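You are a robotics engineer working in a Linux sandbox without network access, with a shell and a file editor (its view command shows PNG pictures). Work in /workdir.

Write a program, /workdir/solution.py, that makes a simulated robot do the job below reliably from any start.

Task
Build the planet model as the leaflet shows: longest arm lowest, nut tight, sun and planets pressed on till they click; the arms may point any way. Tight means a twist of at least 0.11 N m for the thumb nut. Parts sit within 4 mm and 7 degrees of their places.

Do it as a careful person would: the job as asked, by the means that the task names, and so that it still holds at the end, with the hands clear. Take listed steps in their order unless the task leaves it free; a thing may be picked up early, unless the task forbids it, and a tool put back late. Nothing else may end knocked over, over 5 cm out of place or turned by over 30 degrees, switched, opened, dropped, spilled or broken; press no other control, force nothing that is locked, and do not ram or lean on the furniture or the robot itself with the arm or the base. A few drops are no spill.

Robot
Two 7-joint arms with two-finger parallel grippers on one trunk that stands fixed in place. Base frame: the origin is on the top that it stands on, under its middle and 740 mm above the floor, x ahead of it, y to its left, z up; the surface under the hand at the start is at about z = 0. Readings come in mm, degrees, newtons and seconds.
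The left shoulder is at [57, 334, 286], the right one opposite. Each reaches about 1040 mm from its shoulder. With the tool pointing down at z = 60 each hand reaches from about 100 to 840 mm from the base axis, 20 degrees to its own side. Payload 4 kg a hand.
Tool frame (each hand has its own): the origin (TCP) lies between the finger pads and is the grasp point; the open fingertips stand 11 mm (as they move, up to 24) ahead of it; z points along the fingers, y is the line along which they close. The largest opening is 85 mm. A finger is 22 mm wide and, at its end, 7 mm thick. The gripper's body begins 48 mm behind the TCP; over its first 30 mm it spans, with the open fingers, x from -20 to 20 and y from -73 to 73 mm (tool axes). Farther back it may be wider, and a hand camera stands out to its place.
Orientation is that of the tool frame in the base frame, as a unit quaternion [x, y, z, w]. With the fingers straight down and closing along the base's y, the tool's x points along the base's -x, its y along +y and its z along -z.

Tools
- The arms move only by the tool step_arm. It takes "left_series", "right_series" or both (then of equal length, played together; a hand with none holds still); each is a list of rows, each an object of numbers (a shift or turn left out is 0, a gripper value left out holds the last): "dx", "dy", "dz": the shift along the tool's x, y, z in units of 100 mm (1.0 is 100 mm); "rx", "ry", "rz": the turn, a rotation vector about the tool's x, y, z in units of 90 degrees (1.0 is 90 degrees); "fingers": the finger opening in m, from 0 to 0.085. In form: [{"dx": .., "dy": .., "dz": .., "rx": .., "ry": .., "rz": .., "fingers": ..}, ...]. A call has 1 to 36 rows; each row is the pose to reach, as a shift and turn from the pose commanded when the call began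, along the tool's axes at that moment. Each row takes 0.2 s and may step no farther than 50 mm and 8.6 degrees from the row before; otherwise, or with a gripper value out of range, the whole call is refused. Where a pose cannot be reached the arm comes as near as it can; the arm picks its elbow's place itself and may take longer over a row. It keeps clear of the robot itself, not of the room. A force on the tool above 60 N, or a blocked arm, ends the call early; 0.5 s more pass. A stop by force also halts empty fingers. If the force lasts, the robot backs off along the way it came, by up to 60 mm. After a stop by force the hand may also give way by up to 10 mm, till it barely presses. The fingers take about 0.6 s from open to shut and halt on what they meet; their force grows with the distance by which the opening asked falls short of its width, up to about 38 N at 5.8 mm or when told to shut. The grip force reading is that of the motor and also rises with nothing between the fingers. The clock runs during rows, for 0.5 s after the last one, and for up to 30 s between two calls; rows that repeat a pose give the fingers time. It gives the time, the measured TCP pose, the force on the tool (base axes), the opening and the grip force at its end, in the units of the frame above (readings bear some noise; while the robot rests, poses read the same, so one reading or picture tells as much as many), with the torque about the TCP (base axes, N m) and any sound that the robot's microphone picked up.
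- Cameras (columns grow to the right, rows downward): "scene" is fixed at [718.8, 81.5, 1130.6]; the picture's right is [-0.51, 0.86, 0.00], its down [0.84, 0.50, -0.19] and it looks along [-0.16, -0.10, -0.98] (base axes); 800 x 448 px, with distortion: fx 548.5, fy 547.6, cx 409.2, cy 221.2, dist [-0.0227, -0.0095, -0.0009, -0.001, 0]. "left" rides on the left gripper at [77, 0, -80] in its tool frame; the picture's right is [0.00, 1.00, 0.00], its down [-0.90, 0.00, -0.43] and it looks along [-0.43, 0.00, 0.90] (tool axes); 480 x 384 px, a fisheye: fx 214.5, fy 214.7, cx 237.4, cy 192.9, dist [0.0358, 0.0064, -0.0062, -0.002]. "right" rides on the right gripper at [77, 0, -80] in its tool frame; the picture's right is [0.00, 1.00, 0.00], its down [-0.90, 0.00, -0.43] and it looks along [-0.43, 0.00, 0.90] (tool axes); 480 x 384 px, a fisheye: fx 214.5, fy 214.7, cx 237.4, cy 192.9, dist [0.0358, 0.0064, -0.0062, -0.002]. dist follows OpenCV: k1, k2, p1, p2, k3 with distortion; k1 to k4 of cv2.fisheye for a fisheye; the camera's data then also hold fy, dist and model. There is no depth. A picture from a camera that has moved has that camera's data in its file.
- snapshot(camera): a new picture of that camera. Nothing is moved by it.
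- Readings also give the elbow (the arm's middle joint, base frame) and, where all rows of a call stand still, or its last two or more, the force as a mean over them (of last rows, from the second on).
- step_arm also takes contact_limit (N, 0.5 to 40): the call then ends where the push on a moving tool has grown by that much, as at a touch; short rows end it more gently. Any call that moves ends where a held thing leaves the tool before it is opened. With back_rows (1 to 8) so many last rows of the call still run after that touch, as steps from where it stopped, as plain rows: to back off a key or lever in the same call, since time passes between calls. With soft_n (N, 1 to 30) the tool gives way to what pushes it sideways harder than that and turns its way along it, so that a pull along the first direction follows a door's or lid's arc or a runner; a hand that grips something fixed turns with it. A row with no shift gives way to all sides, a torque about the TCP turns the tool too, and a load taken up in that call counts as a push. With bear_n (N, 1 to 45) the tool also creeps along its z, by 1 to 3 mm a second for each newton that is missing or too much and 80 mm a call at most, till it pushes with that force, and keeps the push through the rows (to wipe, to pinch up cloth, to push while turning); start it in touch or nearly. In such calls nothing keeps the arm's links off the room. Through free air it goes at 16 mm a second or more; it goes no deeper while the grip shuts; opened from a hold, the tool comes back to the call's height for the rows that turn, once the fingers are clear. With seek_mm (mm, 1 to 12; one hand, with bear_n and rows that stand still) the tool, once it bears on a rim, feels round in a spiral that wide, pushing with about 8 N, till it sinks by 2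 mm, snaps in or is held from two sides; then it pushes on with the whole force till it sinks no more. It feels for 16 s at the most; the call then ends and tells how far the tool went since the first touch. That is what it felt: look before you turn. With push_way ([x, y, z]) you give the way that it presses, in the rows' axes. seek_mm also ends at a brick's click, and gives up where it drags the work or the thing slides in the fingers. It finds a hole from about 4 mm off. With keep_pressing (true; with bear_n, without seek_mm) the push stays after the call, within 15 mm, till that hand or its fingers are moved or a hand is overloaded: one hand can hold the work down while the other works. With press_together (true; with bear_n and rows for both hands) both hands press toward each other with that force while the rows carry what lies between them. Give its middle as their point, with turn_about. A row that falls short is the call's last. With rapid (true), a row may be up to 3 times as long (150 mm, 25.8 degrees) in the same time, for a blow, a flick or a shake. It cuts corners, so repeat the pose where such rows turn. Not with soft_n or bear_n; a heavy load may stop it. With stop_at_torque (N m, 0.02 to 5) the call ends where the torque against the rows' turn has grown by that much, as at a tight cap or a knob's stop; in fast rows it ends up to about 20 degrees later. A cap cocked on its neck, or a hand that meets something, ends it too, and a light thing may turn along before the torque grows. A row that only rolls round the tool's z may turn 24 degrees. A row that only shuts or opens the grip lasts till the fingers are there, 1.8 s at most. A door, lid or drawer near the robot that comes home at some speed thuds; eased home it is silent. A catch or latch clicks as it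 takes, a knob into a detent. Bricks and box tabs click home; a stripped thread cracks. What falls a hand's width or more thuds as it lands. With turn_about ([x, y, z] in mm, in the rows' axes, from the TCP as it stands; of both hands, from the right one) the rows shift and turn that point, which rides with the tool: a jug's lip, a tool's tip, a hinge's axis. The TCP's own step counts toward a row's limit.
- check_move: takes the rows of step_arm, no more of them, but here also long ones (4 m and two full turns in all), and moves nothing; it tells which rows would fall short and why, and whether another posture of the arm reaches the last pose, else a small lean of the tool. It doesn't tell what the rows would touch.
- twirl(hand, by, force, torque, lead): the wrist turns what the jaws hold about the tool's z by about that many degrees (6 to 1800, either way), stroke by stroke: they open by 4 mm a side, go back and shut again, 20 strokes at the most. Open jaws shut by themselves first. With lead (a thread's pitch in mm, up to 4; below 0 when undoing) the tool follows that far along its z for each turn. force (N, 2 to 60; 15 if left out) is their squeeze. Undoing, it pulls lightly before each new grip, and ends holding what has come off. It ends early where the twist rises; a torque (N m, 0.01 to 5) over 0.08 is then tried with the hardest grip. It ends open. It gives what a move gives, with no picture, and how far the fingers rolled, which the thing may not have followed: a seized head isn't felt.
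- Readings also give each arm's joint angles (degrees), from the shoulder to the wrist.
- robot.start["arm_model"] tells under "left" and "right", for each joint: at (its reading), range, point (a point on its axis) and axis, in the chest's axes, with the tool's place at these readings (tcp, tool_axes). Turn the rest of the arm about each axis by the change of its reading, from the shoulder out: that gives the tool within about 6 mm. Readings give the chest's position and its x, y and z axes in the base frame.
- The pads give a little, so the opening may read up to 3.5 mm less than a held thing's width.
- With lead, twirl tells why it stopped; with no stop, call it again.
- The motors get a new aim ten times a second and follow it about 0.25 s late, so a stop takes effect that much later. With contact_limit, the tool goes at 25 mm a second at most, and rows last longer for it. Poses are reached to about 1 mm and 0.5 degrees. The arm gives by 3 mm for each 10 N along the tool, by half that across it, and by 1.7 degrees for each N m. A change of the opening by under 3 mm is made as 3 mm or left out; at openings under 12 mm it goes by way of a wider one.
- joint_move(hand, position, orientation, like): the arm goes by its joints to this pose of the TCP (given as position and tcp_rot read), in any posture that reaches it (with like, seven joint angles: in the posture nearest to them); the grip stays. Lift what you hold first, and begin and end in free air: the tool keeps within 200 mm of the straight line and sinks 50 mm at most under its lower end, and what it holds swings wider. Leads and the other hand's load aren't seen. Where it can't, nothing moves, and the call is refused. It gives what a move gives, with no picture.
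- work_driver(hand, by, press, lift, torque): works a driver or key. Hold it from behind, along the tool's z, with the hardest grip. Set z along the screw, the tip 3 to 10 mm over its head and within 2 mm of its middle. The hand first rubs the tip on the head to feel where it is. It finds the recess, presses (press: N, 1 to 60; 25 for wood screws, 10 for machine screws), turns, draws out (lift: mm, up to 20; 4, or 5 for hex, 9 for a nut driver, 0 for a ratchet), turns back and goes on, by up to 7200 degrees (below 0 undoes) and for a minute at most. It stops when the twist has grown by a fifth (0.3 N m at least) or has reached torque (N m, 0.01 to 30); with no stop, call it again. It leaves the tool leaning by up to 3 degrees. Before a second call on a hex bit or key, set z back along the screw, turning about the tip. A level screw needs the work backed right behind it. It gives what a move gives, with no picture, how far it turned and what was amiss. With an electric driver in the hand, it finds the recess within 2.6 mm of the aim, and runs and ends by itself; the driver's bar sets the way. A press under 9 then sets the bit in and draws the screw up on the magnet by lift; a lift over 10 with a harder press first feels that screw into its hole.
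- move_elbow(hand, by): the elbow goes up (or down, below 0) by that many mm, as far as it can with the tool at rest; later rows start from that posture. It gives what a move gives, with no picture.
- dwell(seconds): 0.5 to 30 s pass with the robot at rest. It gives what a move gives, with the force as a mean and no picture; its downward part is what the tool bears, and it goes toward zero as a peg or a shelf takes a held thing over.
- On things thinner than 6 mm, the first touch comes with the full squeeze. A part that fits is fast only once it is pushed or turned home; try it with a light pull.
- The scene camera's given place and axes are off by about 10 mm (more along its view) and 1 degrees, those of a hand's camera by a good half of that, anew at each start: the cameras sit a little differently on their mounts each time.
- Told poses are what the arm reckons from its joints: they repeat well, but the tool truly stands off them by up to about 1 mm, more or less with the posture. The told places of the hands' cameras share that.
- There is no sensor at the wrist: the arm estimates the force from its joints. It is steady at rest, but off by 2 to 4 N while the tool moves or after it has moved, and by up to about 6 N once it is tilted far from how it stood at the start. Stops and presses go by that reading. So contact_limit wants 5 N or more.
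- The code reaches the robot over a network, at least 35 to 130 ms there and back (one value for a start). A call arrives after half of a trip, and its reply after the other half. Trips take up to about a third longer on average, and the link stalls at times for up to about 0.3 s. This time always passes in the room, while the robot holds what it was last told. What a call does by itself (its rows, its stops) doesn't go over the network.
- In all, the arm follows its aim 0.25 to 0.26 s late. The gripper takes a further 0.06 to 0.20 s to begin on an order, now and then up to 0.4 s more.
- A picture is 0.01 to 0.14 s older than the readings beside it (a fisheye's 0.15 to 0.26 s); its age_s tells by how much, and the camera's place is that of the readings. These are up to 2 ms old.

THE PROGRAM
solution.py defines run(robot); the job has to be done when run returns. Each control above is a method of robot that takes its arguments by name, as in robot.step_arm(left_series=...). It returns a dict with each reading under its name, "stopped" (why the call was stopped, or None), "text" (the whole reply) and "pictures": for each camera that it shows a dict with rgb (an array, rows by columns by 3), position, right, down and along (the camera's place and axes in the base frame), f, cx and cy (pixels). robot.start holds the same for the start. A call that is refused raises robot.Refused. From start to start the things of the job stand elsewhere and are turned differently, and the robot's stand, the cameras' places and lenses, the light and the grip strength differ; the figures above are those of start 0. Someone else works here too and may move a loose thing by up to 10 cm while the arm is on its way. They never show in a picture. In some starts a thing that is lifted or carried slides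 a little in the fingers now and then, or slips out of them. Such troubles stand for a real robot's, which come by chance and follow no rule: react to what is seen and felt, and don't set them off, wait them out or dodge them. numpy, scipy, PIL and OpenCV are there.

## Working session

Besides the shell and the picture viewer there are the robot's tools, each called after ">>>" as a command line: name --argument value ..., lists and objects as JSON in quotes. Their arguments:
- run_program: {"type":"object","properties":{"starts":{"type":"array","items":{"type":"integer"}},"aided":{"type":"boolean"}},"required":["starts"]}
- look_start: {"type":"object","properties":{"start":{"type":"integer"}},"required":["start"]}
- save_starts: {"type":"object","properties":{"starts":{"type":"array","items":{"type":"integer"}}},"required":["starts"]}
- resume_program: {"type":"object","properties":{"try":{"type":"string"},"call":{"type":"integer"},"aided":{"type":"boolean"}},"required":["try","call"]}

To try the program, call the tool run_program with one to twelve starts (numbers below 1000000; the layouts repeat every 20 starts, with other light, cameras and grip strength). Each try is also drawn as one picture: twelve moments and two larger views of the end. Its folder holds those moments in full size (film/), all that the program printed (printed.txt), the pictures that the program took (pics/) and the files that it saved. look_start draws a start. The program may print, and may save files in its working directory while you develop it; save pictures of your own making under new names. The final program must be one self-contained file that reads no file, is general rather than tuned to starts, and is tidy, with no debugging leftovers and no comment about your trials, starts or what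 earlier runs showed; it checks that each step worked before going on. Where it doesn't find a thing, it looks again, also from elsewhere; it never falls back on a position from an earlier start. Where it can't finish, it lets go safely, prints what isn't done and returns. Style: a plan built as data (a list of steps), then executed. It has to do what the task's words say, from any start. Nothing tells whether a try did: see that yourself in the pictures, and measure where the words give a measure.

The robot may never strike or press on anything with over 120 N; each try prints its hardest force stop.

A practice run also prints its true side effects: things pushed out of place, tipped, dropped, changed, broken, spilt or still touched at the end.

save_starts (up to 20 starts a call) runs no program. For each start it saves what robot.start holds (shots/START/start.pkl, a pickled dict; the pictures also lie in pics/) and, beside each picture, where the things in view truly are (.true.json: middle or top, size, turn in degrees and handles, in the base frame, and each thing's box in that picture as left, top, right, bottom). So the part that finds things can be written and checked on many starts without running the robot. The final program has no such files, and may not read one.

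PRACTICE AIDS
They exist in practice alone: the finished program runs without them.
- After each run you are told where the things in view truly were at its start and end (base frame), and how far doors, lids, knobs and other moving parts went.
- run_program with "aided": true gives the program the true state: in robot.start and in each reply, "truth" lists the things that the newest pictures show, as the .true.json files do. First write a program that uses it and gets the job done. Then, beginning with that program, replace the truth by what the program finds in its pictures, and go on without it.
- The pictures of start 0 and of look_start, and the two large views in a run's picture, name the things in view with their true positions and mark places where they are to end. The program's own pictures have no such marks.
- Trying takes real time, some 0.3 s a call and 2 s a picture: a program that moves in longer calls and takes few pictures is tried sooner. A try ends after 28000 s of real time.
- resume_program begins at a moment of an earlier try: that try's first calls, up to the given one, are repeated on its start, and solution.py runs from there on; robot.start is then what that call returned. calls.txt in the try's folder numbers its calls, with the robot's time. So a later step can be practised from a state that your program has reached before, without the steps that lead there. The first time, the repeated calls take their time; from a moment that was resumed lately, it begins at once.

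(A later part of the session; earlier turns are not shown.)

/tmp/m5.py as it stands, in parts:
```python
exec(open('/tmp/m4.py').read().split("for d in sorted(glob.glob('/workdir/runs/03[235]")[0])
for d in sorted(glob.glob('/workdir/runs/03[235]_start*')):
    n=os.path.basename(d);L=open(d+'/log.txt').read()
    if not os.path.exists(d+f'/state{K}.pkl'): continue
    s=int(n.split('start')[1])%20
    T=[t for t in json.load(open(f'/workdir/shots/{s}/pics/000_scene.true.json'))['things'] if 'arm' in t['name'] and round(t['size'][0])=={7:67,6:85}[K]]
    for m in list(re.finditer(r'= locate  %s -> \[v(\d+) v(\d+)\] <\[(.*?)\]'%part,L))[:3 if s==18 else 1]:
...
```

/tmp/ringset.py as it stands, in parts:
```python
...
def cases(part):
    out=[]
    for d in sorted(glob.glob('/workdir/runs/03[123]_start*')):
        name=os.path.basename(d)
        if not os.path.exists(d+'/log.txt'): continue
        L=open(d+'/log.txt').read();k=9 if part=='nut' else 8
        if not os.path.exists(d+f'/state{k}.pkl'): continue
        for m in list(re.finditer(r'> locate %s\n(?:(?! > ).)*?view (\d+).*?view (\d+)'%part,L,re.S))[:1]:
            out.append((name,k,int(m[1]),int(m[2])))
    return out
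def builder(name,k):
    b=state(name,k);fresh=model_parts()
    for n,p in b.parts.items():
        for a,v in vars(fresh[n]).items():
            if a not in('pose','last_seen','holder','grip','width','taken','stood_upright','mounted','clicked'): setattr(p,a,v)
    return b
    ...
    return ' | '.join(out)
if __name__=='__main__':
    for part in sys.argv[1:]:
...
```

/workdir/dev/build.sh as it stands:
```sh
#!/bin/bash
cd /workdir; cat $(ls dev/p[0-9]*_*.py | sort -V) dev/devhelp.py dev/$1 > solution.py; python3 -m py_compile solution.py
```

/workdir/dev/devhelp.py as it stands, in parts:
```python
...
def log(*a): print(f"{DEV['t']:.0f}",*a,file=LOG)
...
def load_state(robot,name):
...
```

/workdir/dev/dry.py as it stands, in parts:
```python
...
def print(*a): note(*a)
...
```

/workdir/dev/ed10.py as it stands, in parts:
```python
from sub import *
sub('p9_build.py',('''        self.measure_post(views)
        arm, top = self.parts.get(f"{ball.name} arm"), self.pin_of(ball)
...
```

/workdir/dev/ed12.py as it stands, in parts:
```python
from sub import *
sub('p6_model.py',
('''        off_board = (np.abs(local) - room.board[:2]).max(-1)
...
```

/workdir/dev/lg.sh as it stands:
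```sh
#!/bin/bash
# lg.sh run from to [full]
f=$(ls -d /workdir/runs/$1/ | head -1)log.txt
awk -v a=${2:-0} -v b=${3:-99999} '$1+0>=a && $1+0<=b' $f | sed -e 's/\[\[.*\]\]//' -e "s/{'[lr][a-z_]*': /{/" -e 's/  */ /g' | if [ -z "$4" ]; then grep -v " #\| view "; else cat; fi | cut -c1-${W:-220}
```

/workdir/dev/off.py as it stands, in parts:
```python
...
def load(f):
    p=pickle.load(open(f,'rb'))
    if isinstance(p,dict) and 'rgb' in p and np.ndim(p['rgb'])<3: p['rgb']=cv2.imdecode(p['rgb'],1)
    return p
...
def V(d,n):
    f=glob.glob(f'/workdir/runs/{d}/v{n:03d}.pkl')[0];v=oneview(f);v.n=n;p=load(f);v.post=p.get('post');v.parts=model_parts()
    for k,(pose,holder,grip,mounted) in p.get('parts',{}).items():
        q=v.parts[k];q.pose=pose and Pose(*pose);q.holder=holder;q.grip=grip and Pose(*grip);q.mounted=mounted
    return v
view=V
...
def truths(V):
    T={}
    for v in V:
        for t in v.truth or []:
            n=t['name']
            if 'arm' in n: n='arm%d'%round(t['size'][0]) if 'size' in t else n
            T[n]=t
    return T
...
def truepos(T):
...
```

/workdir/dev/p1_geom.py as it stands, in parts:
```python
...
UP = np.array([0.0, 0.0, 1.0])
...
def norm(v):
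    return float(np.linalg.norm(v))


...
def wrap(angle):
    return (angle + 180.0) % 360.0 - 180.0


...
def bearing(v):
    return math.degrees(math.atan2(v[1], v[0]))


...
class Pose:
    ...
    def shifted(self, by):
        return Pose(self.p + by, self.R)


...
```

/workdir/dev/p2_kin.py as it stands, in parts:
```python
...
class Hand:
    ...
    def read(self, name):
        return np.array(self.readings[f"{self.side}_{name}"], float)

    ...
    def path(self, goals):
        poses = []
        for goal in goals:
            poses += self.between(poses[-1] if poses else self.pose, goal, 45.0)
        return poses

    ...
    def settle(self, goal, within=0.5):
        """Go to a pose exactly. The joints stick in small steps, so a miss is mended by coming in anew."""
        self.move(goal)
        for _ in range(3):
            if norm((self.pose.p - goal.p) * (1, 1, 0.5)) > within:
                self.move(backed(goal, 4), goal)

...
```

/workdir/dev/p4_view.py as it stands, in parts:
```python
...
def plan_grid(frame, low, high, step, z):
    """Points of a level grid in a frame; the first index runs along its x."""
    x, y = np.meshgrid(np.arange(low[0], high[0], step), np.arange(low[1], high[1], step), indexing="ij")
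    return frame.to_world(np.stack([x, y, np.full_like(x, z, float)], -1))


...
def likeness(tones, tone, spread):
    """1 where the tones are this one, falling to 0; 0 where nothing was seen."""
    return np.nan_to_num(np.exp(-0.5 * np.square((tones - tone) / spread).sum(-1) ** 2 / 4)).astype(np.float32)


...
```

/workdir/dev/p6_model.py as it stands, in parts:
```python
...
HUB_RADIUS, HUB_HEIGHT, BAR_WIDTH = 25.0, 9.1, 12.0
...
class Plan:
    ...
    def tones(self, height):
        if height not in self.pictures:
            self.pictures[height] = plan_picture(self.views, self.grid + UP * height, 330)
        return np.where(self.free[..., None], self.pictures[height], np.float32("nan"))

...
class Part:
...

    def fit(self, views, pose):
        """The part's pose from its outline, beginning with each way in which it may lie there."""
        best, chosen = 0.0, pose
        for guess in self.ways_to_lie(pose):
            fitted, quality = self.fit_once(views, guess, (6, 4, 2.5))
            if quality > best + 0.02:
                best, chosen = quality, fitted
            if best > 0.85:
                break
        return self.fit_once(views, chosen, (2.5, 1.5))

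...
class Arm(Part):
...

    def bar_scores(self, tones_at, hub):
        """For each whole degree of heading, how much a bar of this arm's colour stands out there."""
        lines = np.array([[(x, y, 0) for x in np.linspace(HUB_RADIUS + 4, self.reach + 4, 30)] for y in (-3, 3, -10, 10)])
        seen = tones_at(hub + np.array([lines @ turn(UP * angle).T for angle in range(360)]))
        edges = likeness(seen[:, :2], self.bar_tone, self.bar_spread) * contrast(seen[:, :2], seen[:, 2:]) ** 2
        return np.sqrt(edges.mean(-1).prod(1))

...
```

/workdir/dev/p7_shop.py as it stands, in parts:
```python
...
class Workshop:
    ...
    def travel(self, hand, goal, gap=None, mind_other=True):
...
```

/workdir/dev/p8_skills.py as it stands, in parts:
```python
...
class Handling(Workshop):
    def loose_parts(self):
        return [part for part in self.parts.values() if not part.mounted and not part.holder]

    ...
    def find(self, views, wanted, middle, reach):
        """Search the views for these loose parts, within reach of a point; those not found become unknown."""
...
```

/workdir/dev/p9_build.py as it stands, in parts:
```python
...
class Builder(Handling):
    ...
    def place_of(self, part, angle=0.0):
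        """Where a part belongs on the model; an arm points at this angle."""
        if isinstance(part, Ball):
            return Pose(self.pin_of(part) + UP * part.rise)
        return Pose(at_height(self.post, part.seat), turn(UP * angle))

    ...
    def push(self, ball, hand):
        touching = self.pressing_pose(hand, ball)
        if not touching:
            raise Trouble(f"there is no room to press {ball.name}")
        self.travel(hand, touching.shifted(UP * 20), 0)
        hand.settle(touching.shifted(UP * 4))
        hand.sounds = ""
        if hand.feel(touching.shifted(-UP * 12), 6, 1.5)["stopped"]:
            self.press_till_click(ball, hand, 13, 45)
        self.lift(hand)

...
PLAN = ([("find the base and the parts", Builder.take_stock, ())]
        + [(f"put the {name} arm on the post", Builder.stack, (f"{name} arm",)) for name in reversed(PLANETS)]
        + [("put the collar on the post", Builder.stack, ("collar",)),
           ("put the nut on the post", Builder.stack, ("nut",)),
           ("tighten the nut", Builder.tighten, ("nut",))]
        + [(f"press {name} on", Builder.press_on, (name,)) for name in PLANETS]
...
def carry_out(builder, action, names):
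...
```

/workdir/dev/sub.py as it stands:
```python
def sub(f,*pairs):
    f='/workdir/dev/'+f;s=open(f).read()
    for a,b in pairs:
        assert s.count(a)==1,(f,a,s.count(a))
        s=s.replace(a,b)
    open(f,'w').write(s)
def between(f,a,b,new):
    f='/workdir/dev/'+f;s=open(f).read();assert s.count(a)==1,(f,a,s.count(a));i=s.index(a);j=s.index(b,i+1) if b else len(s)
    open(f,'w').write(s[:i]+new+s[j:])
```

```bash
cd /workdir/dev; cat > ed14.py <<'E'
from sub import *
sub('p6_model.py',
('''    def bar_scores(self, tones_at, hub):''','''    def fit(self, views, pose):
        """A shadow on the wood may pass for a short bar, but it has no brass pin on it."""
        pose, quality = super().fit(views, pose)
        near_pin = plan_grid(pose @ Pose(self.pin), (-3, -3), (4, 4), 1, -2).reshape(-1, 3)
        brass = np.mean([np.sort(likeness(view.tones(near_pin), self.tone, (0.7, 0.12, 0.25)))[-5:] for view in views])
        return pose, quality * (0.6 + 0.4 * brass if self.reach < 2 * HUB_RADIUS else 1.0)

    def bar_scores(self, tones_at, hub):'''))
E
python3 ed14.py; OMP_NUM_THREADS=1 python3 /tmp/m5.py Venus | cut -c1-150
cat > /tmp/stock.py <<'E'
exec(open('/tmp/ringset.py').read().split("if __name__")[0])
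for d in sorted(glob.glob('/workdir/runs/'+sys.argv[1])):
    n=os.path.basename(d);s=int(n.split('start')[1])%20;t0=time.time()
    b=builder(n,0);old={k:p.pose for k,p in b.parts.items()}
    L=open(d+'/log.txt').read().split('STEP 0')[0];N=max(map(int,re.findall(r'view (\d+)',L)))
    views=[V(n,i) for i in range(N+1)];H={h.side:h for h in b.hands}
    for v in views: h=H[v.hand.side];v.hand.mount_error,v.hand.mat_tone,v.hand.offset=h.mount_error,h.mat_tone,h.offset
    for p in b.parts.values(): p.pose=p.last_seen=None
    b.pegs=np.zeros((0,4));b.find(views,b.loose_parts(),b.post,1400)
    T=truepos(truths([type('T',(),{'truth':json.load(open(f'/workdir/shots/{s}/pics/000_scene.true.json'))['things']})]))
    out=[]
    for k,p in b.parts.items():
        if not p.pose: out.append(k+' NONE'+('(was none)' if not old[k] else ''));continue
        if k in T:
            e=norm((p.pose.p-T[k][0])[:2]);a=wrap(bearing(p.pose.R[:,0])-T[k][1]) if 'arm' in k else 0
            if e>6 or abs(a)>6: out.append('%s e%.0f a%.0f'%(k,e,a))
        elif not old[k] or norm(old[k].p-p.pose.p)>3: out.append('%s %s was %s'%(k,p.pose.p.round(),old[k] and old[k].p.round()))
    print(n,out,'%.0fs'%(time.time()-t0),flush=True)
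E
(OMP_NUM_THREADS=1 python3 /tmp/stock.py '035*' > /tmp/s1.txt 2>&1 &  OMP_NUM_THREADS=1 python3 /tmp/stock.py '033*' > /tmp/s2.txt 2>&1; wait); cat /tmp/s1.txt /tmp/s2.txt
```

```text
0 true -177 | -177: s0.78 q0.81 cue [1. 1.] b[-0.8  -0.82]
1 true   16 |   16: s0.72 q0.83 cue [1. 1.] b[-0.76 -0.73]
13 true  -71 |  -70: s0.75 q0.79 cue [1. 1.] b[-0.76 -0.74]
14 true   45 |   44: s0.79 q0.79 cue [1. 1.] b[-0.79 -0.68]
18 true -176 | -176: s0.78 q0.84 cue [0.9 1. ] b[-0.62 -0.73]
18 true -176 | -174: s0.78 q0.85 cue [0.9 1. ] b[-0.6  -0.72]
2 true -172 | -172: s0.76 q0.77 cue [1. 1.] b[-0.69 -0.69]
3 true -127 | -127: s0.69 q0.79 cue [1. 1.] b[-0.96 -0.91]
8 true -139 | -138: s0.71 q0.85 cue [1. 1.] b[-0.65 -1.06]
9 true  -50 |  -49: s0.78 q0.78 cue [0.9 1. ] b[-0.76 -0.69]
102 true -172 | -171: s0.76 q0.83 cue [1. 1.] b[-0.82 -0.9 ]
104 true   95 |   95: s0.80 q0.80 cue [1. 1.] b[-0.72 -0.69]
106 true  -61 |  -61: s0.73 q0.83 cue [1. 1.] b[-0.64 -0.69]
107 true   45 |   44: s0.80 q0.82 cue [0.9 1. ] b[-0.62 -0.72]
110 true -167 | -167: s0.82 q0.84 cue [0.9 1. ] b[-0.61 -0.71]
112 true   -4 |   -3: s0.75 q0.84 cue [0.9 1. ] b[-0.65 -0.81]
113 true  -71 |  -70: s0.74 q0.83 cue [1. 1.] b[-0.81 -0.7 ]
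115 true   -2 |   -1: s0.77 q0.80 cue [1. 1.] b[-0.7  -0.76]
117 true   90 |   89: s0.79 q0.81 cue [1. 1.] b[-0.67 -0.7 ]
118 true -176 | -176: s0.77 q0.84 cue [0.9 1. ] b[-0.63 -0.68]
119 true -173 | -172: s0.82 q0.80 cue [1. 1.] b[-0.65 -0.86]
120 true -177 | -177: s0.79 q0.85 cue [1. 1.] b[-0.76 -0.78]
121 true   16 |   16: s0.76 q0.82 cue [0.8 1. ] b[-1.32 -0.71]
123 true -127 | -127: s0.76 q0.83 cue [1. 1.] b[-0.94 -0.69]
125 true -128 | -127: s0.72 q0.80 cue [1. 1.] b[-0.68 -0.68]
128 true -139 | -138: s0.74 q0.82 cue [0.9 1. ] b[-0.64 -0.8 ]
129 true  -50 |  -49: s0.80 q0.76 cue [1. 1.] b[-0.76 -0.85]
131 true -176 | -176: s0.71 q0.88 cue [1.  0.9] b[-0.89 -0.57]
134 true   45 |   45: s0.78 q0.82 cue [1. 1.] b[-0.62 -0.68]
136 true  129 |  128: s0.82 q0.85 cue [1. 1.] b[-0.83 -0.72]
138 true -176 | -176: s0.77 q0.84 cue [0.9 1. ] b[-0.86 -0.92]
035_start120 [] 20s
035_start121 [] 23s
035_start123 [] 19s
035_start125 [] 21s
035_start128 [] 20s
035_start129 [] 22s
035_start131 [] 21s
035_start134 [] 24s
035_start136 [] 24s
035_start138 ['Neptune arm e7 a0'] 23s
033_start102 [] 18s
033_start104 ['nut [653. 154.  12.] was [645. 154.  13.]'] 20s
033_start106 [] 23s
033_start107 [] 22s
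033_start110 [] 20s
Traceback (most recent call last):
  File "/tmp/stock.py", line 4, in <module>
    b=builder(n,0);old={k:p.pose for k,p in b.parts.items()}
  File "<string>", line 14, in builder
  File "<string>", line 31, in state
IndexError: list index out of range
```

```bash
cd /workdir/dev; grep -n "brass pin\|def floors\|socket_doubt\|leeway + 60\|CARRY_HEIGHT + 80" p*.py | cut -c1-150; (OMP_NUM_THREADS=1 python3 /tmp/stock.py '033_start11[235]' > /tmp/s1.txt 2>&1 &  OMP_NUM_THREADS=1 python3 /tmp/stock.py '033_start11[789]' > /tmp/s2.txt 2>&1; wait); cat /tmp/s1.txt /tmp/s2.txt
```

```text
p2_kin.py:151:        if leeway is not None and self.elbow_drift() > leeway + 60:
p6_model.py:45:    def floors(self, spot):
p6_model.py:191:    socket_doubt = 16.0  # degrees by which the socket's direction may be misjudged
p6_model.py:244:    leeway, leeway_in_hand, socket_doubt = (4, 4, 3, 10, 10, 0.01), (0.5, 0.15, 0.7, 0.01, 4, 0.01), 5.5
p6_model.py:341:        """A shadow on the wood may pass for a short bar, but it has no brass pin on it."""
p7_shop.py:123:        if mind_other and goal.p[2] > CARRY_HEIGHT + 80:
p8_skills.py:232:        elif angle_between(socket @ holder.pose.R, -ball.grip.R[:, 2]) > ball.socket_doubt or not ball.stood_upright:
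033_start112 ['Jupiter arm e8 a0'] 24s
033_start113 [] 23s
033_start115 [] 25s
033_start117 [] 23s
033_start118 ['Neptune arm e8 a0'] 26s
033_start119 [] 24s
```

```bash
cd /workdir/dev; cat e8.py; grep -n "^1[89][0-9][0-9] .*#12\(6[5-9]\|7[0-5]\)" ../runs/035_start125/log.txt | cut -c1-170; sed -n 1268,1276p ../runs/035_start125/calls.txt | cut -c1-150
```

```text
def resume(robot):
    DEV['t0']=robot.start['t']
    d,k,side=json.load(open('/workdir/dev/resume.json'));b=load_state(robot,f'/workdir/runs/{d}/state{k}.pkl')
    for h in b.hands: h.readings.update({n:v for n,v in robot.start.items() if n in h.readings})
    h=[h for h in b.hands if h.side==side][0];h.aim=h.pose
    print(st(h))
    r=h.bear_down(6,seek_mm=2);print(st(h),r['t'],r['text'][:600])
    r=h.feel(h.pose.shifted(-UP*70),9);print(st(h,r))
1598:1901       #1265 l step_ {'left_se': 2} p=[549.   197.2  137.55] F=[0.6 3.3 4.4] gap=36.8 [] [ 16  36   2  89  -1  55 110] dr5 wall276
1599:1902       #1266 l step_ {'left_se': 2} p=[548.9  197.   138.05] F=[0.3 2.8 3. ] gap=36.8 [] [ 16  36   2  89  -1  55 110] dr4 wall276
1600:1903       #1267 l step_ {'left_se': 2, 'contact': 20} p=[548.1  197.2  139.55] F=[-0.1  2.5  1.3] gap=36.8 [] [ 16  36   1  88  -1  56 111] dr3 wall276
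1601:1904       #1268 l step_ {'left_se': 4} p=[548.   196.3  138.85] F=[-1.   1.8 -0.5] gap=40.8 [] [ 16  36   1  88  -1  56 111] dr3 wall276
1602:1905       #1269 l step_ {'left_se': 1} p=[548.   196.3  138.85] F=[-0.9  1.7 -0.5] gap=46.8 [] [ 16  36   1  88  -1  56 111] dr3 wall276
1603:1906       #1270 l step_ {'left_se': 1} p=[547.6  197.2  184.35] F=[-0.5  0.9 -1.6] gap=46.8 [] [ 16  33   1  85  -1  62 111] dr3 wall290
1607:1909       #1273 l step_ {'left_se': 8} p=[536.5  235.9  208.95] F=[ 0.2  1.3 -0.6] gap=85.2 [] [21 29 16 87 -9 65 63] dr37 wall303
1608:1910       #1274 l move_ {'by': 200} p=[536.3  235.7  208.65] F=[-0.3  1.2 -0.5] gap=85.2 ['left hand out of reach, approached as far as the arm can: row 1'] [21 29 
1609:1912       #1275 l step_ {'left_se': 6} p=[523.5  263.6  226.05] F=[0.1 0.7 0.9] gap=85.2 [] [ 25  27  26  89 -13  67  26] dr58 wall311
1268 1904.2 s step_arm
1269 1905.2 s step_arm
1270 1906.0 s step_arm
1271 1907.1 s dwell
1272 1907.2 s snapshot
1273 1909.4 s step_arm
1274 1910.3 s move_elbow
1275 1912.1 s step_arm
1276 1912.9 s step_arm
```

```bash
cd /workdir/dev; cat > e9.py <<'E'
def resume(robot):
    DEV['t0']=robot.start['t'];DEV['c0']=1270
    b=load_state(robot,'/workdir/runs/035_start125/state16.pkl')
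    for h in b.hands: h.readings.update({n:v for n,v in robot.start.items() if n in h.readings})
    for h in b.hands: h.aim=h.pose
    s=b.parts['Saturn'];s.mounted=True;s.pose=b.place_of(s)
    for words,action,names in PLAN[17:19]:
        if not carry_out(b,action,names): print('not done',words);break
E
./build.sh e9.py
```

```text
(no output)
```

>>> resume_program --try "035_start125" --call 1270

```text
start 125: the program ran to its end; ended at 2357 s after 332 calls; force stops 0; side effects: none; picture: runs/036_start125/film.png
truly, at the start (base frame, mm): planet model base middle [467.0, 71.0, 74.0], turned 45.0 degrees; planet arm middle [208.0, -45.0, 52.0], turned 45.0 degrees; planet arm middle [273.0, -62.0, 47.0], turned -135.0 degrees; planet arm middle [270.0, -147.0, 43.0], turned 45.0 degrees; planet arm middle [378.0, -121.0, 38.0], turned -135.0 degrees; planet arm middle [188.0, -292.0, 26.0], turned 156.0 degrees; planet arm middle [483.0, 269.0, 29.0], turned -139.0 degrees; planet arm middle [648.0, 392.0, 25.0], turned -128.0 degrees; planet arm middle [500.0, -132.0, 20.0], turned -29.0 degrees; brass collar middle [764.0, 236.0, 14.0], turned -109.0 degrees; model neptune ball middle [548.0, 349.0, 18.0], turned 177.0 degrees; model uranus ball middle [628.0, 47.0, 18.0], turned 1.0 degrees; model saturn ball middle [392.0, 210.0, 13.0], turned -159.0 degrees; model jupiter ball middle [585.0, -14.0, 23.0], turned 116.0 degrees; model mars ball middle [708.0, 347.0, 15.0], turned -143.0 degrees; model earth ball middle [612.0, 232.0, 17.0], turned -2.0 degrees
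truly, at the end (base frame, mm): planet model base middle [467.0, 71.0, 74.0], turned 45.0 degrees; planet arm middle [513.0, -10.0, 72.0], turned -60.0 degrees; planet arm middle [391.0, 42.0, 76.0], turned -159.0 degrees; planet arm middle [502.0, 126.0, 81.0], turned 57.0 degrees; planet arm middle [436.0, 33.0, 85.0], turned -129.0 degrees; planet arm middle [475.0, 35.0, 90.0], turned -77.0 degrees; planet arm middle [441.0, 79.0, 94.0], turned 162.0 degrees; planet arm middle [482.0, 80.0, 99.0], turned 31.0 degrees; planet arm middle [462.0, 64.0, 103.0], turned -125.0 degrees; brass collar middle [467.0, 71.0, 106.0], turned 76.0 degrees; model neptune ball middle [548.0, 349.0, 18.0], turned 177.0 degrees; model uranus ball middle [297.0, 7.0, 120.0], turned -39.0 degrees; model saturn ball middle [548.0, 197.0, 122.0], turned 104.0 degrees; model jupiter ball middle [394.0, -20.0, 125.0], turned -113.0 degrees; model mars ball middle [488.0, -19.0, 117.0], turned 103.0 degrees; model earth ball middle [397.0, 93.0, 119.0], turned -88.0 degrees
1930   Saturn is not to be seen at its place
2357 end 332 calls 41 views
```

```bash
cd /workdir/dev; ./lg.sh 036_start125 0 9999 | grep "= locate\|= pick\|= inspect\|= set_down\|find_socket\|PRINT\|search Sat\|fit_in\|shows_at\|STEP" | cut -c1-170 | head -60
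```

```text
0 STEP 16 press Saturn on after call 1270
1930 PRINT Saturn is not to be seen at its place
1935 search Saturn scores 0.79 q 0.61 <[561.4 158.5 19.9] tilt36@160 x@5>
1948 search Saturn scores 0.76 q 0.87 <[559.2 159.6 22.6] tilt27@147 x@3>
1948 = find_socket Saturn [v9 v10] -> [-0.38 0.2 0.9 ] (0.1s)
1948 = locate Saturn -> [v9 v10] <[559.2 159.6 22.6] tilt155@-27 x@123> (3.1s)
1958 = pick Saturn -> None <[-2.5 0. 13.4] tilt47@2 x@-143>39.2 (4.4s)
1966 = fit_in_hand Saturn v12 -> 0.76 <[-2. 0. 14.3] tilt48@1 x@-143> (0.0s)
1978 = find_socket Saturn [v13] -> None (0.1s)
1978 = inspect_socket Saturn -> None <[-2. 0. 14.3] tilt48@1 x@-1> (1.0s)
2017 = set_down Saturn -> None <[630.1 135.1 28.4] tilt82@-110 x@58> (19.5s)
2028 search Saturn scores 0.70 q 0.87 <[641.6 161.6 21.2] tilt30@70 x@-0>
2042 search Saturn scores 0.82 q 0.89 <[641.7 160.5 22.2] tilt31@69 x@-3>
2042 = find_socket Saturn [v16 v17] -> None (0.1s)
2042 = locate Saturn -> [v16 v17] <[641.7 160.5 22.2] tilt31@69 x@-3> (1.5s)
2053 = pick Saturn -> None <[ 0.2 -0. 13.7] tilt179@-137 x@70>36.8 (1.7s)
2064 = fit_in_hand Saturn v19 -> 0.79 <[ 0.4 -0. 13.9] tilt179@-155 x@70> (0.0s)
2078 = find_socket Saturn [v20] -> [-0.09 -0.99 -0.13] (0.1s)
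2078 = inspect_socket Saturn -> None <[ 0.4 -0. 13.9] tilt179@-119 x@-58> (0.6s)
2103 = set_down Saturn -> None <[ 406.8 -137.1 21.4] tilt0@77 x@4> (3.4s)
2116 search Saturn scores 0.85 q 0.95 <[ 406.5 -137.3 22.1] tilt2@57 x@-0>
2116 = find_socket Saturn [v21 v22] -> None (0.1s)
2116 = locate Saturn -> [v21 v22] <[ 406.5 -137.3 22.1] tilt2@57 x@-0> (0.5s)
2125 = pick Saturn -> None <[-0.4 -0. 13.1] tilt180@118 x@57>39.6 (1.0s)
2143 = fit_in_hand Saturn v24 -> 0.74 <[ 0.2 0. 13.9] tilt178@175 x@57> (0.0s)
2157 = find_socket Saturn [v25] -> [-0.07 -0.99 -0.11] (0.1s)
2157 = inspect_socket Saturn -> None <[ 0.2 0. 13.9] tilt178@175 x@57> (1.2s)
2178 = fit_in_hand Saturn v28 -> 0.75 <[ 0.2 0. 13.9] tilt177@176 x@57> (0.0s)
2267 STEP 17 press Uranus on after call 1530
2278 = find_socket Uranus [v32 v33] -> None (0.0s)
2278 = locate Uranus -> [v32 v33] <[627.2 46.6 19.5] tilt0@0 x@0> (0.4s)
2289 = pick Uranus -> None <[ 0.2 -0. 15.3] tilt180@64 x@60>20.8 (0.8s)
2303 = fit_in_hand Uranus v35 -> 0.76 <[ 0.6 -0. 16. ] tilt180@64 x@60> (0.0s)
2318 = find_socket Uranus [v36] -> [-0.1 -0.98 -0.19] (0.0s)
2318 = inspect_socket Uranus -> None <[ 0.6 -0. 16. ] tilt180@64 x@60> (1.0s)
2345 = fit_in_hand Uranus v39 -> 0.75 <[ 0.6 -0. 16. ] tilt180@64 x@60> (0.0s)
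2357 PRINT end 332 calls 41 views
```

View /workdir/runs/036_start125/film.png

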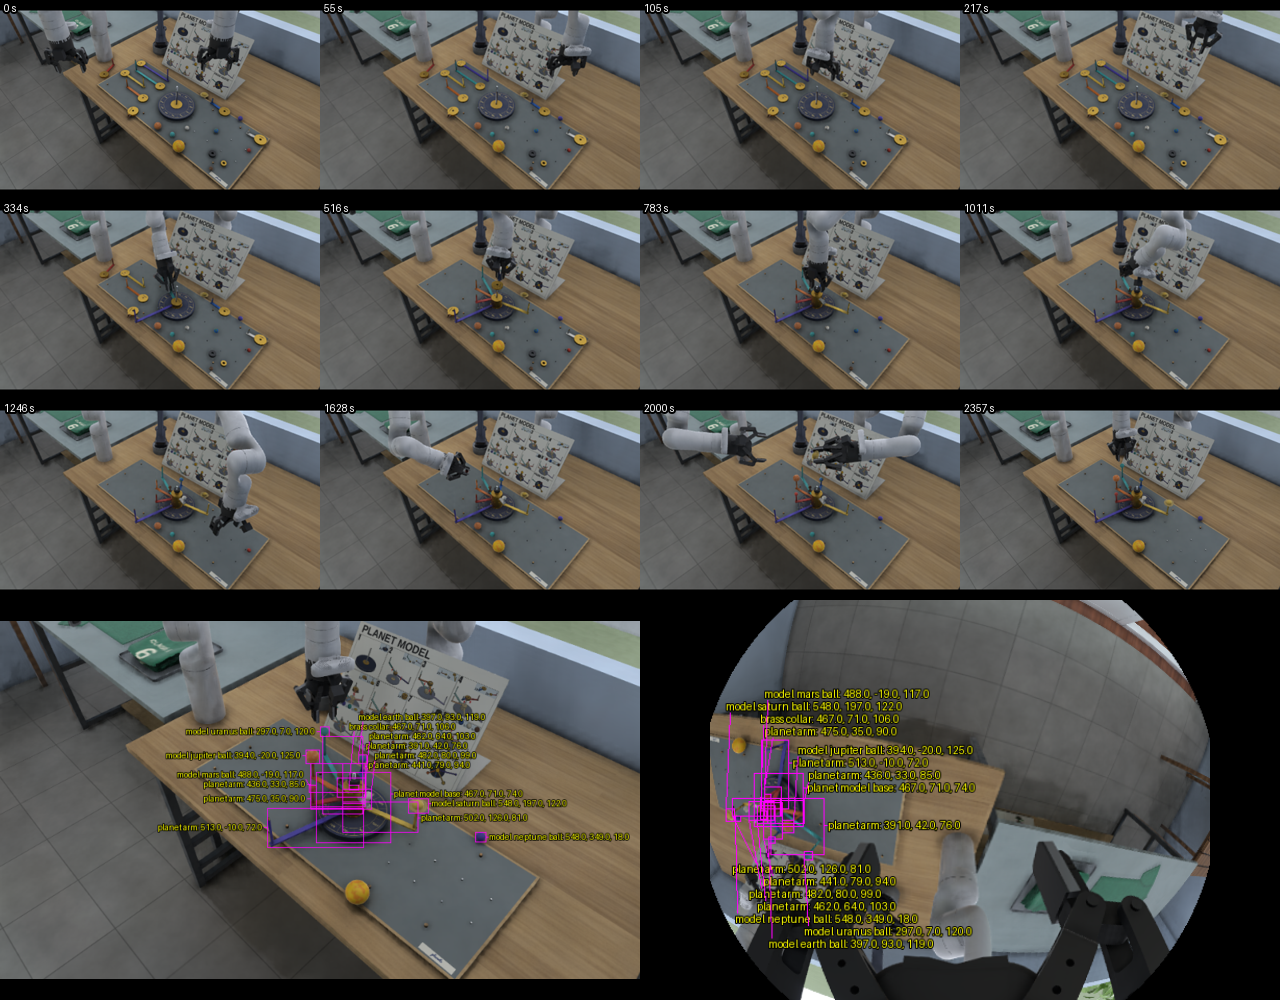

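```bash
cd /workdir/dev; ./lg.sh 036_start125 2116 2268 f | grep -v "move_\|view" | cut -c1-170 | grep -A22 "= aim_ball" | head -40; for f in ../runs/03[35]*/log.txt; do grep -h "= locate  Saturn ->" $f | tail -1 | sed 's/.*\] <\[/[/' | cut -c1-70; done
```

```text
2178 = aim_ball Saturn <[547.9 197.1 121.7] tilt0@0 x@180> -> [547.98 196.99 116.14] (0.5s)
2178 #194 l step_ {1} p=[548.3 196.7 143.85] F=[-0.8 0.3 -1.3] gap=39.6 [] [ 19 35 3 89 1 56 107] dr9 wall279
2179 #195 l step_ {2} p=[548.2 196.5 144.05] F=[-0.8 0.4 -1.3] gap=39.6 [] [ 19 35 3 89 1 56 107] dr8 wall279
2180 #196 l step_ {2} p=[547.3 196.9 143.65] F=[-1.3 1.2 0.1] gap=39.6 [] [ 19 35 3 90 1 55 106] dr9 wall281
2181 #197 l step_ {2} p=[547.8 196.9 143.45] F=[-0.9 0.8 -0.6] gap=39.6 [] [ 19 35 3 89 1 55 106] dr8 wall280
2184 keys {'stopped in row 10 (left hand)': 'the force on the tool changed by as much as was asked; the c'}
2184 #198 l step_ {13, 'contact': 6} p=[548.7 197.8 135.05] F=[0.2 1.1 2.5] gap=39.6 ['stopped in row 10 (left hand): the force on the tool changed by as much as was aske
2185 #199 l step_ {4, 'bear_n': 9, 'push_wa': 3, 'soft_n': 3} p=[549.3 198.1 133.55] F=[0.7 2.4 7.6] gap=39.6 [] [ 18 36 3 90 1 53 106] dr8 wall277
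2187 #200 l step_ {4, 'bear_n': 13.0, 'push_wa': 3, 'soft_n': 3} p=[550.8 198.2 131.55] F=[ 0. 2.3 12.2] gap=39.6 [] [ 18 36 3 90 1 53 106] dr8 wall275
2188 #201 l step_ {4, 'bear_n': 17.0, 'push_wa': 3, 'soft_n': 3} p=[551.5 198.2 130.25] F=[ 0.4 2.7 15.8] gap=39.6 [] [ 18 36 3 90 1 53 106] dr8 wall275
2190 #202 l step_ {4, 'bear_n': 21.0, 'push_wa': 3, 'soft_n': 3} p=[553. 197.8 128.95] F=[-0.5 2.5 20.2] gap=39.6 [] [ 18 36 3 90 1 52 106] dr7 wall274
2191 #203 l step_ {4, 'bear_n': 21.53846153846154, 'push_wa': 3, 'soft_n': 3} p=[553.5 198. 127.95] F=[ 0.3 2.1 20.9] gap=39.6 [] [ 18 36 3 90 1 52 106] dr7 wall274
2192 #204 l step_ {2} p=[551.5 198.3 130.15] F=[ 1.3 2.4 12.3] gap=39.6 [] [ 18 36 3 90 1 53 106] dr8 wall275
2193 #205 l step_ {2} p=[550.9 198.6 131.25] F=[1.3 2.1 7.9] gap=39.6 [] [ 18 36 3 90 2 53 106] dr8 wall276
2194 #206 l step_ {2} p=[550.2 198.5 131.95] F=[1.6 1.7 5.6] gap=39.6 [] [ 18 36 3 90 2 53 106] dr7 wall276
2195 #207 l step_ {2} p=[549.5 198.6 132.55] F=[1.4 2. 3.2] gap=39.6 [] [ 18 36 3 90 2 53 106] dr7 wall276
2196 #208 l step_ {3, 'contact': 20} p=[548.6 198.2 134.45] F=[1.7 2.6 0.6] gap=39.6 [] [ 18 36 3 90 2 54 106] dr6 wall277
2198 #209 l step_ {4} p=[548.3 197.1 134.15] F=[-0.9 0.6 -0.4] gap=43.6 [] [ 18 36 2 89 2 54 106] dr6 wall276
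2199 #210 l step_ {1} p=[548.3 197.1 134.05] F=[-1. 0.6 -0.4] gap=49.2 [] [ 18 36 2 89 2 54 106] dr6 wall275
2200 #211 l step_ {1} p=[548.9 197.6 179.05] F=[-0.7 -0.1 -0.8] gap=49.6 [] [ 18 33 2 86 2 61 107] dr4 wall289
2200 > confirm Saturn
2201 quality 0.61 <[547.9 197.6 123.6] tilt0@-122 x@0>
2201 = confirm Saturn left -> None (0.0s)
[362.2 280.   21. ] tilt2@19 x@-0>true[362. 280.  20.] tilt0 yaw-114.0
[415.7 232.2  21.6] tilt2@-31 x@0>true[416. 232.  20.] tilt0 yaw75.0 (
[666.3 231.   21.2] tilt2@-39 x@0>true[667. 233.  20.] tilt0 yaw-18.0 
[646.7 205.1  21.5] tilt0@-97 x@0>true[646. 206.  20.] tilt0 yaw-104.0
[445.5 343.3  21.7] tilt1@52 x@-0>true[446. 343.  20.] tilt0 yaw158.0 
[239.9 399.3  13.5] tilt0@-62 x@0>true[239. 400.  12.] tilt0 yaw1.0 (2
[390.3 181.9  21.9] tilt0@-13 x@0>true[390. 182.  20.] tilt0 yaw-75.0 
[203.8 343.7  15.1] tilt3@69 x@-0>true[202. 344.  12.] tilt0 yaw11.0 (
[410.3 316.7  21.6] tilt2@135 x@0>true[410. 317.  20.] tilt0 yaw-115.0
[409.2 148.2  21.7] tilt1@-56 x@0>true[409. 148.  20.] tilt0 yaw90.0 (
[467.1 227.4  21.7] tilt1@60 x@-0> (0.5s)
[615.2 264.9  21.7] tilt1@176 x@-0> (0.6s)
[440.  180.5  22.2] tilt0@12 x@-0> (0.5s)
[391.6 211.4  14.2] tilt4@126 x@0> (0.7s)
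[419.  336.4  21.2] tilt0@42 x@-0> (0.5s)
[516.8 219.9  21.2] tilt1@-125 x@-0> (0.6s)
[322.1 239.7  14.2] tilt2@-113 x@-0> (0.7s)
[605.5 170.2  22.4] tilt1@9 x@-0> (0.5s)
[623.7 178.1  21. ] tilt2@-24 x@0> (0.6s)
[208.5 286.4  14.6] tilt3@-28 x@0> (0.7s)
```

```bash
cd /workdir/dev; python3 pt.py 035 | cut -c1-220; cat pt.py | head -30
```

```text
Neptune s120 g180 0N:5.4 9N:-0.5 S2N:-6.1 10N:-8.0
Neptune s121 g180 4N:-3.6 6N:-5.0 10N:-6.6
Neptune s123 g180 4N:-4.4 8N:-5.5 10N:-6.6
Neptune s128 g180 0N:-2.3 6N:-6.0!
Neptune s129 g180 3N:-3.3 9N:-5.0 11N:-6.1
Neptune s131 g180 1N:-3.9 7N:-6.1 10N:-8.2!
Neptune s134 g180 2N:0.0 6N:-3.8 10N:-6.2
Neptune s136 g180 1N:-2.4 6N:-6.5!
Neptune s138 g180 3N:-3.4 7N:-5.1 10N:-7.4!
Uranus s120 g180 1N:1.3 6N:-3.6 10N:-6.0!
Uranus s121 g180 3N:-2.9 8N:-4.7 11N:-6.3!
Uranus s123 g180 5N:-3.0 7N:-4.1 11N:-6.4!
Uranus s128 g180 -1N:-1.0 6N:-5.9 11N:-7.9!
Uranus s129 g180 5N:-3.9 7N:-5.5!
Uranus s131 g180 2N:-3.3 7N:-5.4 11N:-7.6!
Uranus s134 g180 2N:-2.8 7N:-5.9!
Uranus s136 g180 4N:-2.7 8N:-3.9 10N:-6.5!
Uranus s138 g180 3N:-4.5!
Saturn s120 g180 2N:1.9 8N:-1.8 11N:-3.5 15N:-4.8 19N:-6.7!
Saturn s121 g180 4N:-1.6 9N:-3.0 12N:-3.8 16N:-5.7!
Saturn s123 g180 4N:3.3 9N:2.3 S7N:-2.0 11N:-4.5 16N:-5.7 20N:-6.5 20N:-7.6
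Saturn s125 g180 2N:-0.5 7N:-2.2 12N:-3.5 17N:-4.6 20N:-5.4 21N:-5.8
Saturn s128 g180 2N:2.1 7N:-0.8 S5N:-2.8 13N:-4.3 16N:-5.2 19N:-8.1!
Saturn s129 g180 1N:2.4 8N:-2.4 10N:-4.7 15N:-6.8!
Saturn s131 g180 2N:-1.4 8N:-3.2 12N:-4.3 16N:-5.2 21N:-6.8 20N:-7.2
Saturn s134 g180 2N:-1.2 10N:-3.1 11N:-4.6 15N:-6.3!
Saturn s136 g180 -0N:-1.3 9N:-4.0 12N:-5.2 16N:-6.5 20N:-8.7 21N:-9.3!
Saturn s138 g180 1N:-0.8 8N:-2.8 12N:-4.8!
Jupiter s120 g180 0N:0.8 6N:-1.9 12N:-3.3!
Jupiter s121 g170 3N:4.3 7N:-0.7 12N:-1.9 15N:-3.7!
Jupiter s123 g180 2N:-0.6 9N:-2.1 12N:-2.8 18N:-3.8 19N:-4.3 24N:-5.6!
Jupiter s125 g180 0N:-1.0 8N:-2.3 11N:-3.2 16N:-4.3 20N:-5.2 25N:-6.0!
Jupiter s128 g180 1N:-0.7 8N:-3.0 12N:-4.3!
Jupiter s129 g180 4N:-1.6 8N:-2.6 11N:-3.4 16N:-4.8!
Jupiter s131 g180 1N:-0.9 8N:-2.5 12N:-3.2 16N:-3.9 19N:-5.4!
Jupiter s134 g180 2N:-1.3 7N:-2.3 12N:-3.3 16N:-4.3 20N:-5.5!
Jupiter s136 g180 2N:0.3 8N:-2.5 12N:-4.3 16N:-5.3 20N:-6.3!
Jupiter s138 g180 2N:-0.4 10N:-1.7 12N:-2.5 16N:-3.7 19N:-4.4 23N:-5.1
Mars s120 g180 4N:-0.7!
Mars s121 g180 5N:-1.7 7N:-2.7 13N:-4.2!
Mars s123 g180 4N:-1.4!
Mars s125 g180 1N:-1.4 8N:-3.7!
Mars s128 g180 -1N:-0.2 8N:-2.6!
Mars s129 g180 -0N:-1.4 8N:-3.1 13N:-4.8!
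Mars s131 g180 1N:-0.3 8N:-1.3 12N:-2.9!
Mars s134 g180 1N:-2.2!
Mars s136 g180 0N:-0.3 8N:-3.3!
Mars s138 g180 0N:-0.8 8N:-3.6!
Earth s120 g180 3N:-1.1!
Earth s121 g180 1N:-0.5!
Earth s123 g180 4N:1.0 8N:-0.5 11N:-1.7!
Earth s125 g180 1N:-0.9!
Earth s128 g180 -1N:1.2 8N:-1.4!
Earth s129 g180 4N:-0.4 9N:-1.4 12N:-2.6!
Earth s131 g180 1N:-0.3 7N:-1.5 13N:-2.9!
Earth s134 g180 1N:0.2 9N:-1.8!
Earth s136 g180 -0N:0.7 8N:-2.0!
Earth s138 g180 3N:0.2 9N:-1.2 13N:-2.3!
Venus s120 g180 2N:1.3 8N:0.6 13N:-0.8!
Venus s121 g170 4N:1.4 9N:0.4 12N:-0.6!
Venus s123 g180 4N:7.2 8N:6.4 S4N:0.9!
Venus s125 g180 1N:-0.3 8N:-0.7 13N:-2.2!
Venus s128 g180 0N:2.1 8N:0.1!
Venus s129 g180 2N:0.7 8N:-1.0!
Venus s131 g180 -1N:-1.1!
Venus s134 g180 2N:1.0 9N:0.3 12N:-1.1!
Venus s136 g180 -0N:-0.1!
Venus s138 g180 -0N:1.1!
Mercury s120 g180 2N:0.9 7N:-0.1 13N:-1.2!
Mercury s121 g180 -0N:-0.9!
Mercury s123 g180 1N:4.2 10N:3.6 S2N:-0.8!
Mercury s125 g170 2N:5.5 10N:4.9 S3N:0.7 13N:-1.0 17N:-1.1 22N:-1.0 25N:-1.1
Mercury s128 g180 -2N:2.1 7N:0.3!
Mercury s129 g180 3N:0.0 9N:-0.5 11N:-1.7!
Mercury s131 g180 0N:-1.0!
Mercury s134 g180 2N:-0.6 7N:-2.3!
Mercury s136 g180 2N:-1.4!
Mercury s138 g180 1N:0.0 9N:-1.6!
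sun s120 g180 3N:1.5 9N:1.4 11N:1.4 18N:1.3 20N:1.3 24N:1.2 30N:1.2 32N:0.1!
sun s121 g180 3N:1.0 8N:0.5 14N:0.2 16N:-0.4 20N:-0.7 23N:-1.6!
sun s123 g180 2N:1.6 8N:1.4 12N:1.2 16N:0.6!
sun s128 g180 -1N:10.8 7N:1.1 11N:0.8 16N:-0.3!
sun s129 g160 2N:-0.3 10N:-0.5 12N:-0.6 17N:-0.7 21N:-0.8 24N:-0.8 27N:-1.9!
sun s131 g180 -0N:0.7 9N:0.4 12N:-0.4!
sun s134 g180 2N:2.3 8N:1.3 12N:1.1 17N:0.6 20N:0.4 23N:-0.4!
sun s136 g160 -0N:0.0 7N:-0.2 13N:-0.3 17N:-0.3 22N:-0.5 22N:-1.2!
sun s138 g180 2N:0.8 9N:0.7 12N:0.6 17N:0.5 20N:-0.5!
import re,sys,glob,numpy as np
R={'Neptune':10.3,'Uranus':10.3,'Saturn':12,'Jupiter':15.3,'Mars':7.8,'Earth':9.3,'Venus':8.6,'Mercury':7.3,'sun':17}
rows=[]
for f in sorted(glob.glob(f'/workdir/runs/{sys.argv[1]}*/log.txt')):
    L=open(f).read().split('\n');cur=None
    nums=lambda s:[float(x) for x in re.findall(r'-?\d+\.?\d*',s)]
    for i,l in enumerate(L):
        m=re.search(r'= fit_in_hand +(\w+) +v\d+ -> \S+ +<\[(.*?)\] tilt(\d+)',l)
        if m: grip=nums(m[2]);gt=int(m[3])
        m=re.search(r'= aim_ball +(\w+) .*-> \[(.*?)\]',l)
        if m and '-> [' in l:
            top=nums(m[2]);cur=[m[1],f.split('/')[-2][4:].replace('start','s'),'g%d'%gt];rows.append(cur);home=top[2]+R[m[1]]-.3-6+grip[2]*np.cos(np.radians(180-gt));p0=None;continue
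        if cur and ('PRINT' in l or 'press_home' in l or 'confirm' in l): cur=None
        if cur and ("'contact': 6" in l or 'bear_n' in l):
            p=nums(re.search(r'p=\[(.*?)\]',l)[1]);F=nums(re.search(r'F=\[(.*?)\]',l)[1])
            t=re.search(r"\('%s', \[.*?\], (\d+)"%cur[0],L[i+1]) if 'truth' in L[i+1] else None
            p0=p0 or p
            cur.append('%s%.0fN:%.1f%s%s'%('S' if 'seek' in l else '',F[2],p[2]-home,'/%s'%t[1] if t and int(t[1])>2 else '','!' if 'snap' in l else ''))
for r in sorted(rows,key=lambda r:list(R).index(r[0])): print(*r)
```

```bash
cd /workdir; ls runs/036_start125/film | head -20; python3 - <<'E'
import cv2,glob
f=sorted(glob.glob('/workdir/runs/035_start121/film/*'));print(f)
for g in f[:1]+f[-2:]: print(cv2.imread(g).shape)
E
ls /workdir; ls /tmp/*.png | head -40
```

```text
00_0s.png
01_55s.png
02_105s.png
03_217s.png
04_334s.png
05_516s.png
06_783s.png
07_1011s.png
08_1246s.png
09_1628s.png
10_2000s.png
11_2357s.png
['/workdir/runs/035_start121/film/00_0s.png', '/workdir/runs/035_start121/film/01_55s.png', '/workdir/runs/035_start121/film/02_130s.png', '/workdir/runs/035_start121/film/03_242s.png', '/workdir/runs/035_start121/film/04_378s.png', '/workdir/runs/035_start121/film/05_577s.png', '/workdir/runs/035_start121/film/06_948s.png', '/workdir/runs/035_start121/film/07_1167s.png', '/workdir/runs/035_start121/film/08_1437s.png', '/workdir/runs/035_start121/film/09_1770s.png', '/workdir/runs/035_start121/film/10_2414s.png', '/workdir/runs/035_start121/film/11_2710s.png']
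(400, 640, 3)
(400, 640, 3)
(400, 640, 3)
__pycache__
dev
pics
runs
shots
solution.py
start0
/tmp/a.png
/tmp/b.png
/tmp/leaf.png
/tmp/m.png
/tmp/m0.png
/tmp/m1.png
/tmp/m2.png
```

View /tmp/leaf.png

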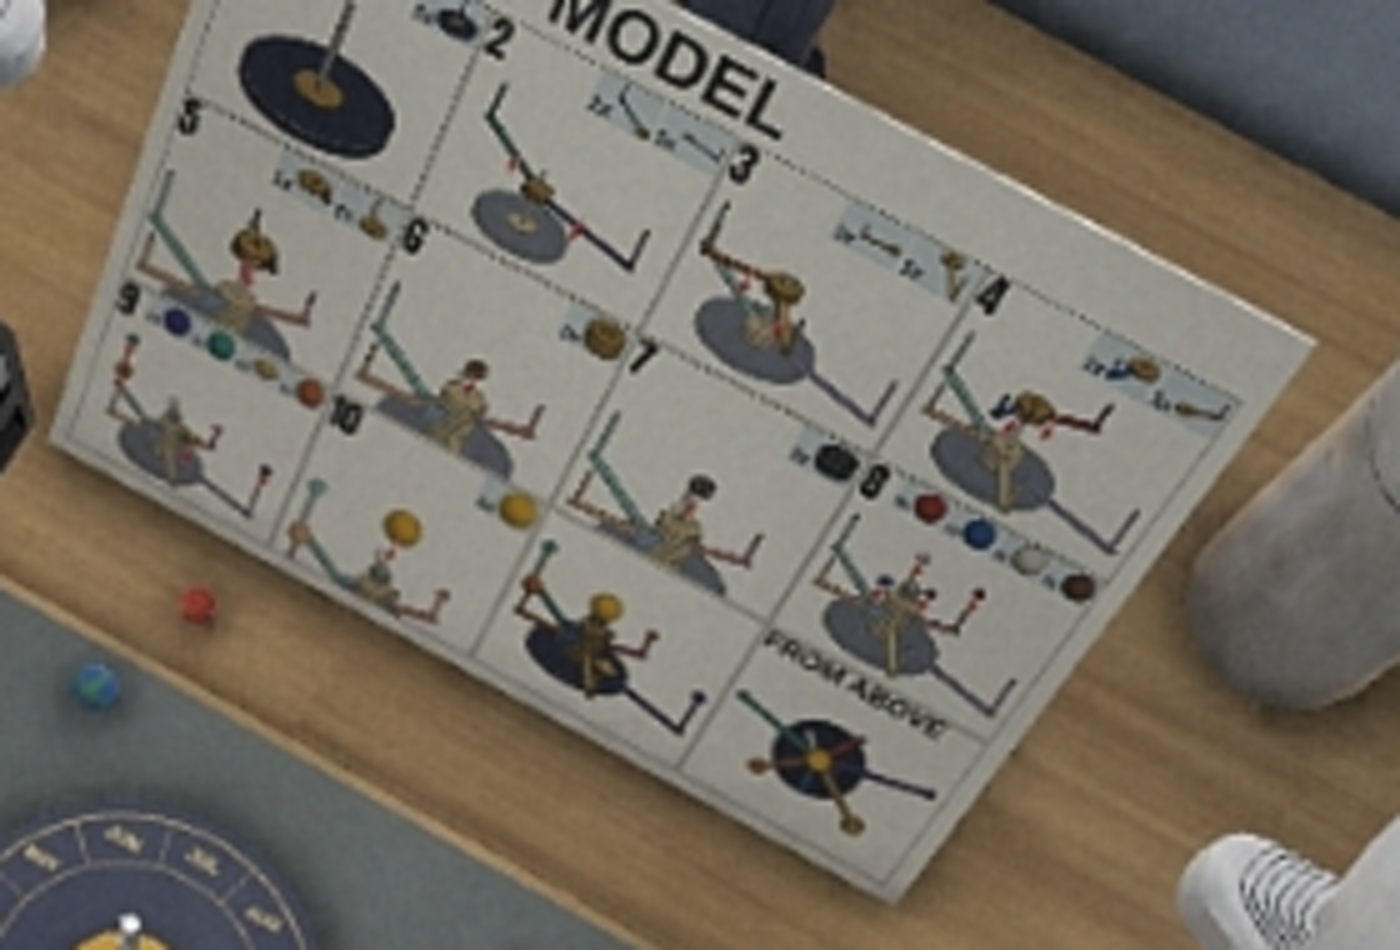

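```bash
cd /workdir/dev; python3 - <<'E'
from sub import *
sub('p9_build.py',('''        self.travel(hand, touching.shifted(UP * 20), 0)
        hand.settle(touching.shifted(UP * 4))
        hand.sounds = ""
''','''        self.travel(hand, touching.shifted(UP * 20), 0)
        hand.sounds = ""
        hand.settle(touching.shifted(UP * 4))
'''))
E
mkdir -p old/pre_tidy; cp p[0-9]*_*.py old/pre_tidy/; cat p[0-9]*_*.py > /tmp/all.py; which black ruff flake8 pyflakes autopep8 yapf; python3 -c "import pyflakes" ; awk 'length>120' /tmp/all.py | wc -l; python3 - <<'E'
import ast,re,collections
s=open('/tmp/all.py').read();t=ast.parse(s)
names=collections.Counter(re.findall(r'[A-Za-z_]\w*',s))
for n in ast.walk(t):
    if isinstance(n,(ast.FunctionDef,ast.ClassDef)) and names[n.name]<2: print('unused',n.name)
    if isinstance(n,ast.Attribute) and isinstance(n.ctx,ast.Store) and sum(isinstance(m,ast.Attribute) and m.attr==n.attr and isinstance(m.ctx,ast.Load) for m in ast.walk(t))==0: print('attr never read',n.attr)
for n in t.body:
    if isinstance(n,ast.Assign):
        for m in ast.walk(n.targets[0]):
            if isinstance(m,ast.Name) and names[m.id]<2: print('unused const',m.id)
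for f in ast.walk(t):
    if isinstance(f,ast.FunctionDef):
        loads={m.id for m in ast.walk(f) if isinstance(m,ast.Name) and isinstance(m.ctx,ast.Load)}
        st={m.id for m in ast.walk(f) if isinstance(m,ast.Name) and isinstance(m.ctx,ast.Store)}|{a.arg for a in f.args.args}
        u=st-loads-{'_','self'}
        if u: print(f.name,u)
print([f.name for f in ast.walk(t) if isinstance(f,(ast.FunctionDef,ast.ClassDef)) and not ast.get_docstring(f) and f.end_lineno-f.lineno>9])
E
```

```text
72
unused run
unused __matmul__
unused rays
['Pose', 'Ring', 'Handling', 'Builder', '__init__', '__init__', 'find_board', '__init__', 'pick', 'tighten', 'holding_post']which: no black in (/usr/local/sbin:/usr/local/bin:/usr/sbin:/usr/bin:/sbin:/bin)
which: no ruff in (/usr/local/sbin:/usr/local/bin:/usr/sbin:/usr/bin:/sbin:/bin)
which: no flake8 in (/usr/local/sbin:/usr/local/bin:/usr/sbin:/usr/bin:/sbin:/bin)
which: no pyflakes in (/usr/local/sbin:/usr/local/bin:/usr/sbin:/usr/bin:/sbin:/bin)
which: no autopep8 in (/usr/local/sbin:/usr/local/bin:/usr/sbin:/usr/bin:/sbin:/bin)
which: no yapf in (/usr/local/sbin:/usr/local/bin:/usr/sbin:/usr/bin:/sbin:/bin)
Traceback (most recent call last):
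  File "<string>", line 1, in <module>
    import pyflakes
ModuleNotFoundError: No module named 'pyflakes'
```

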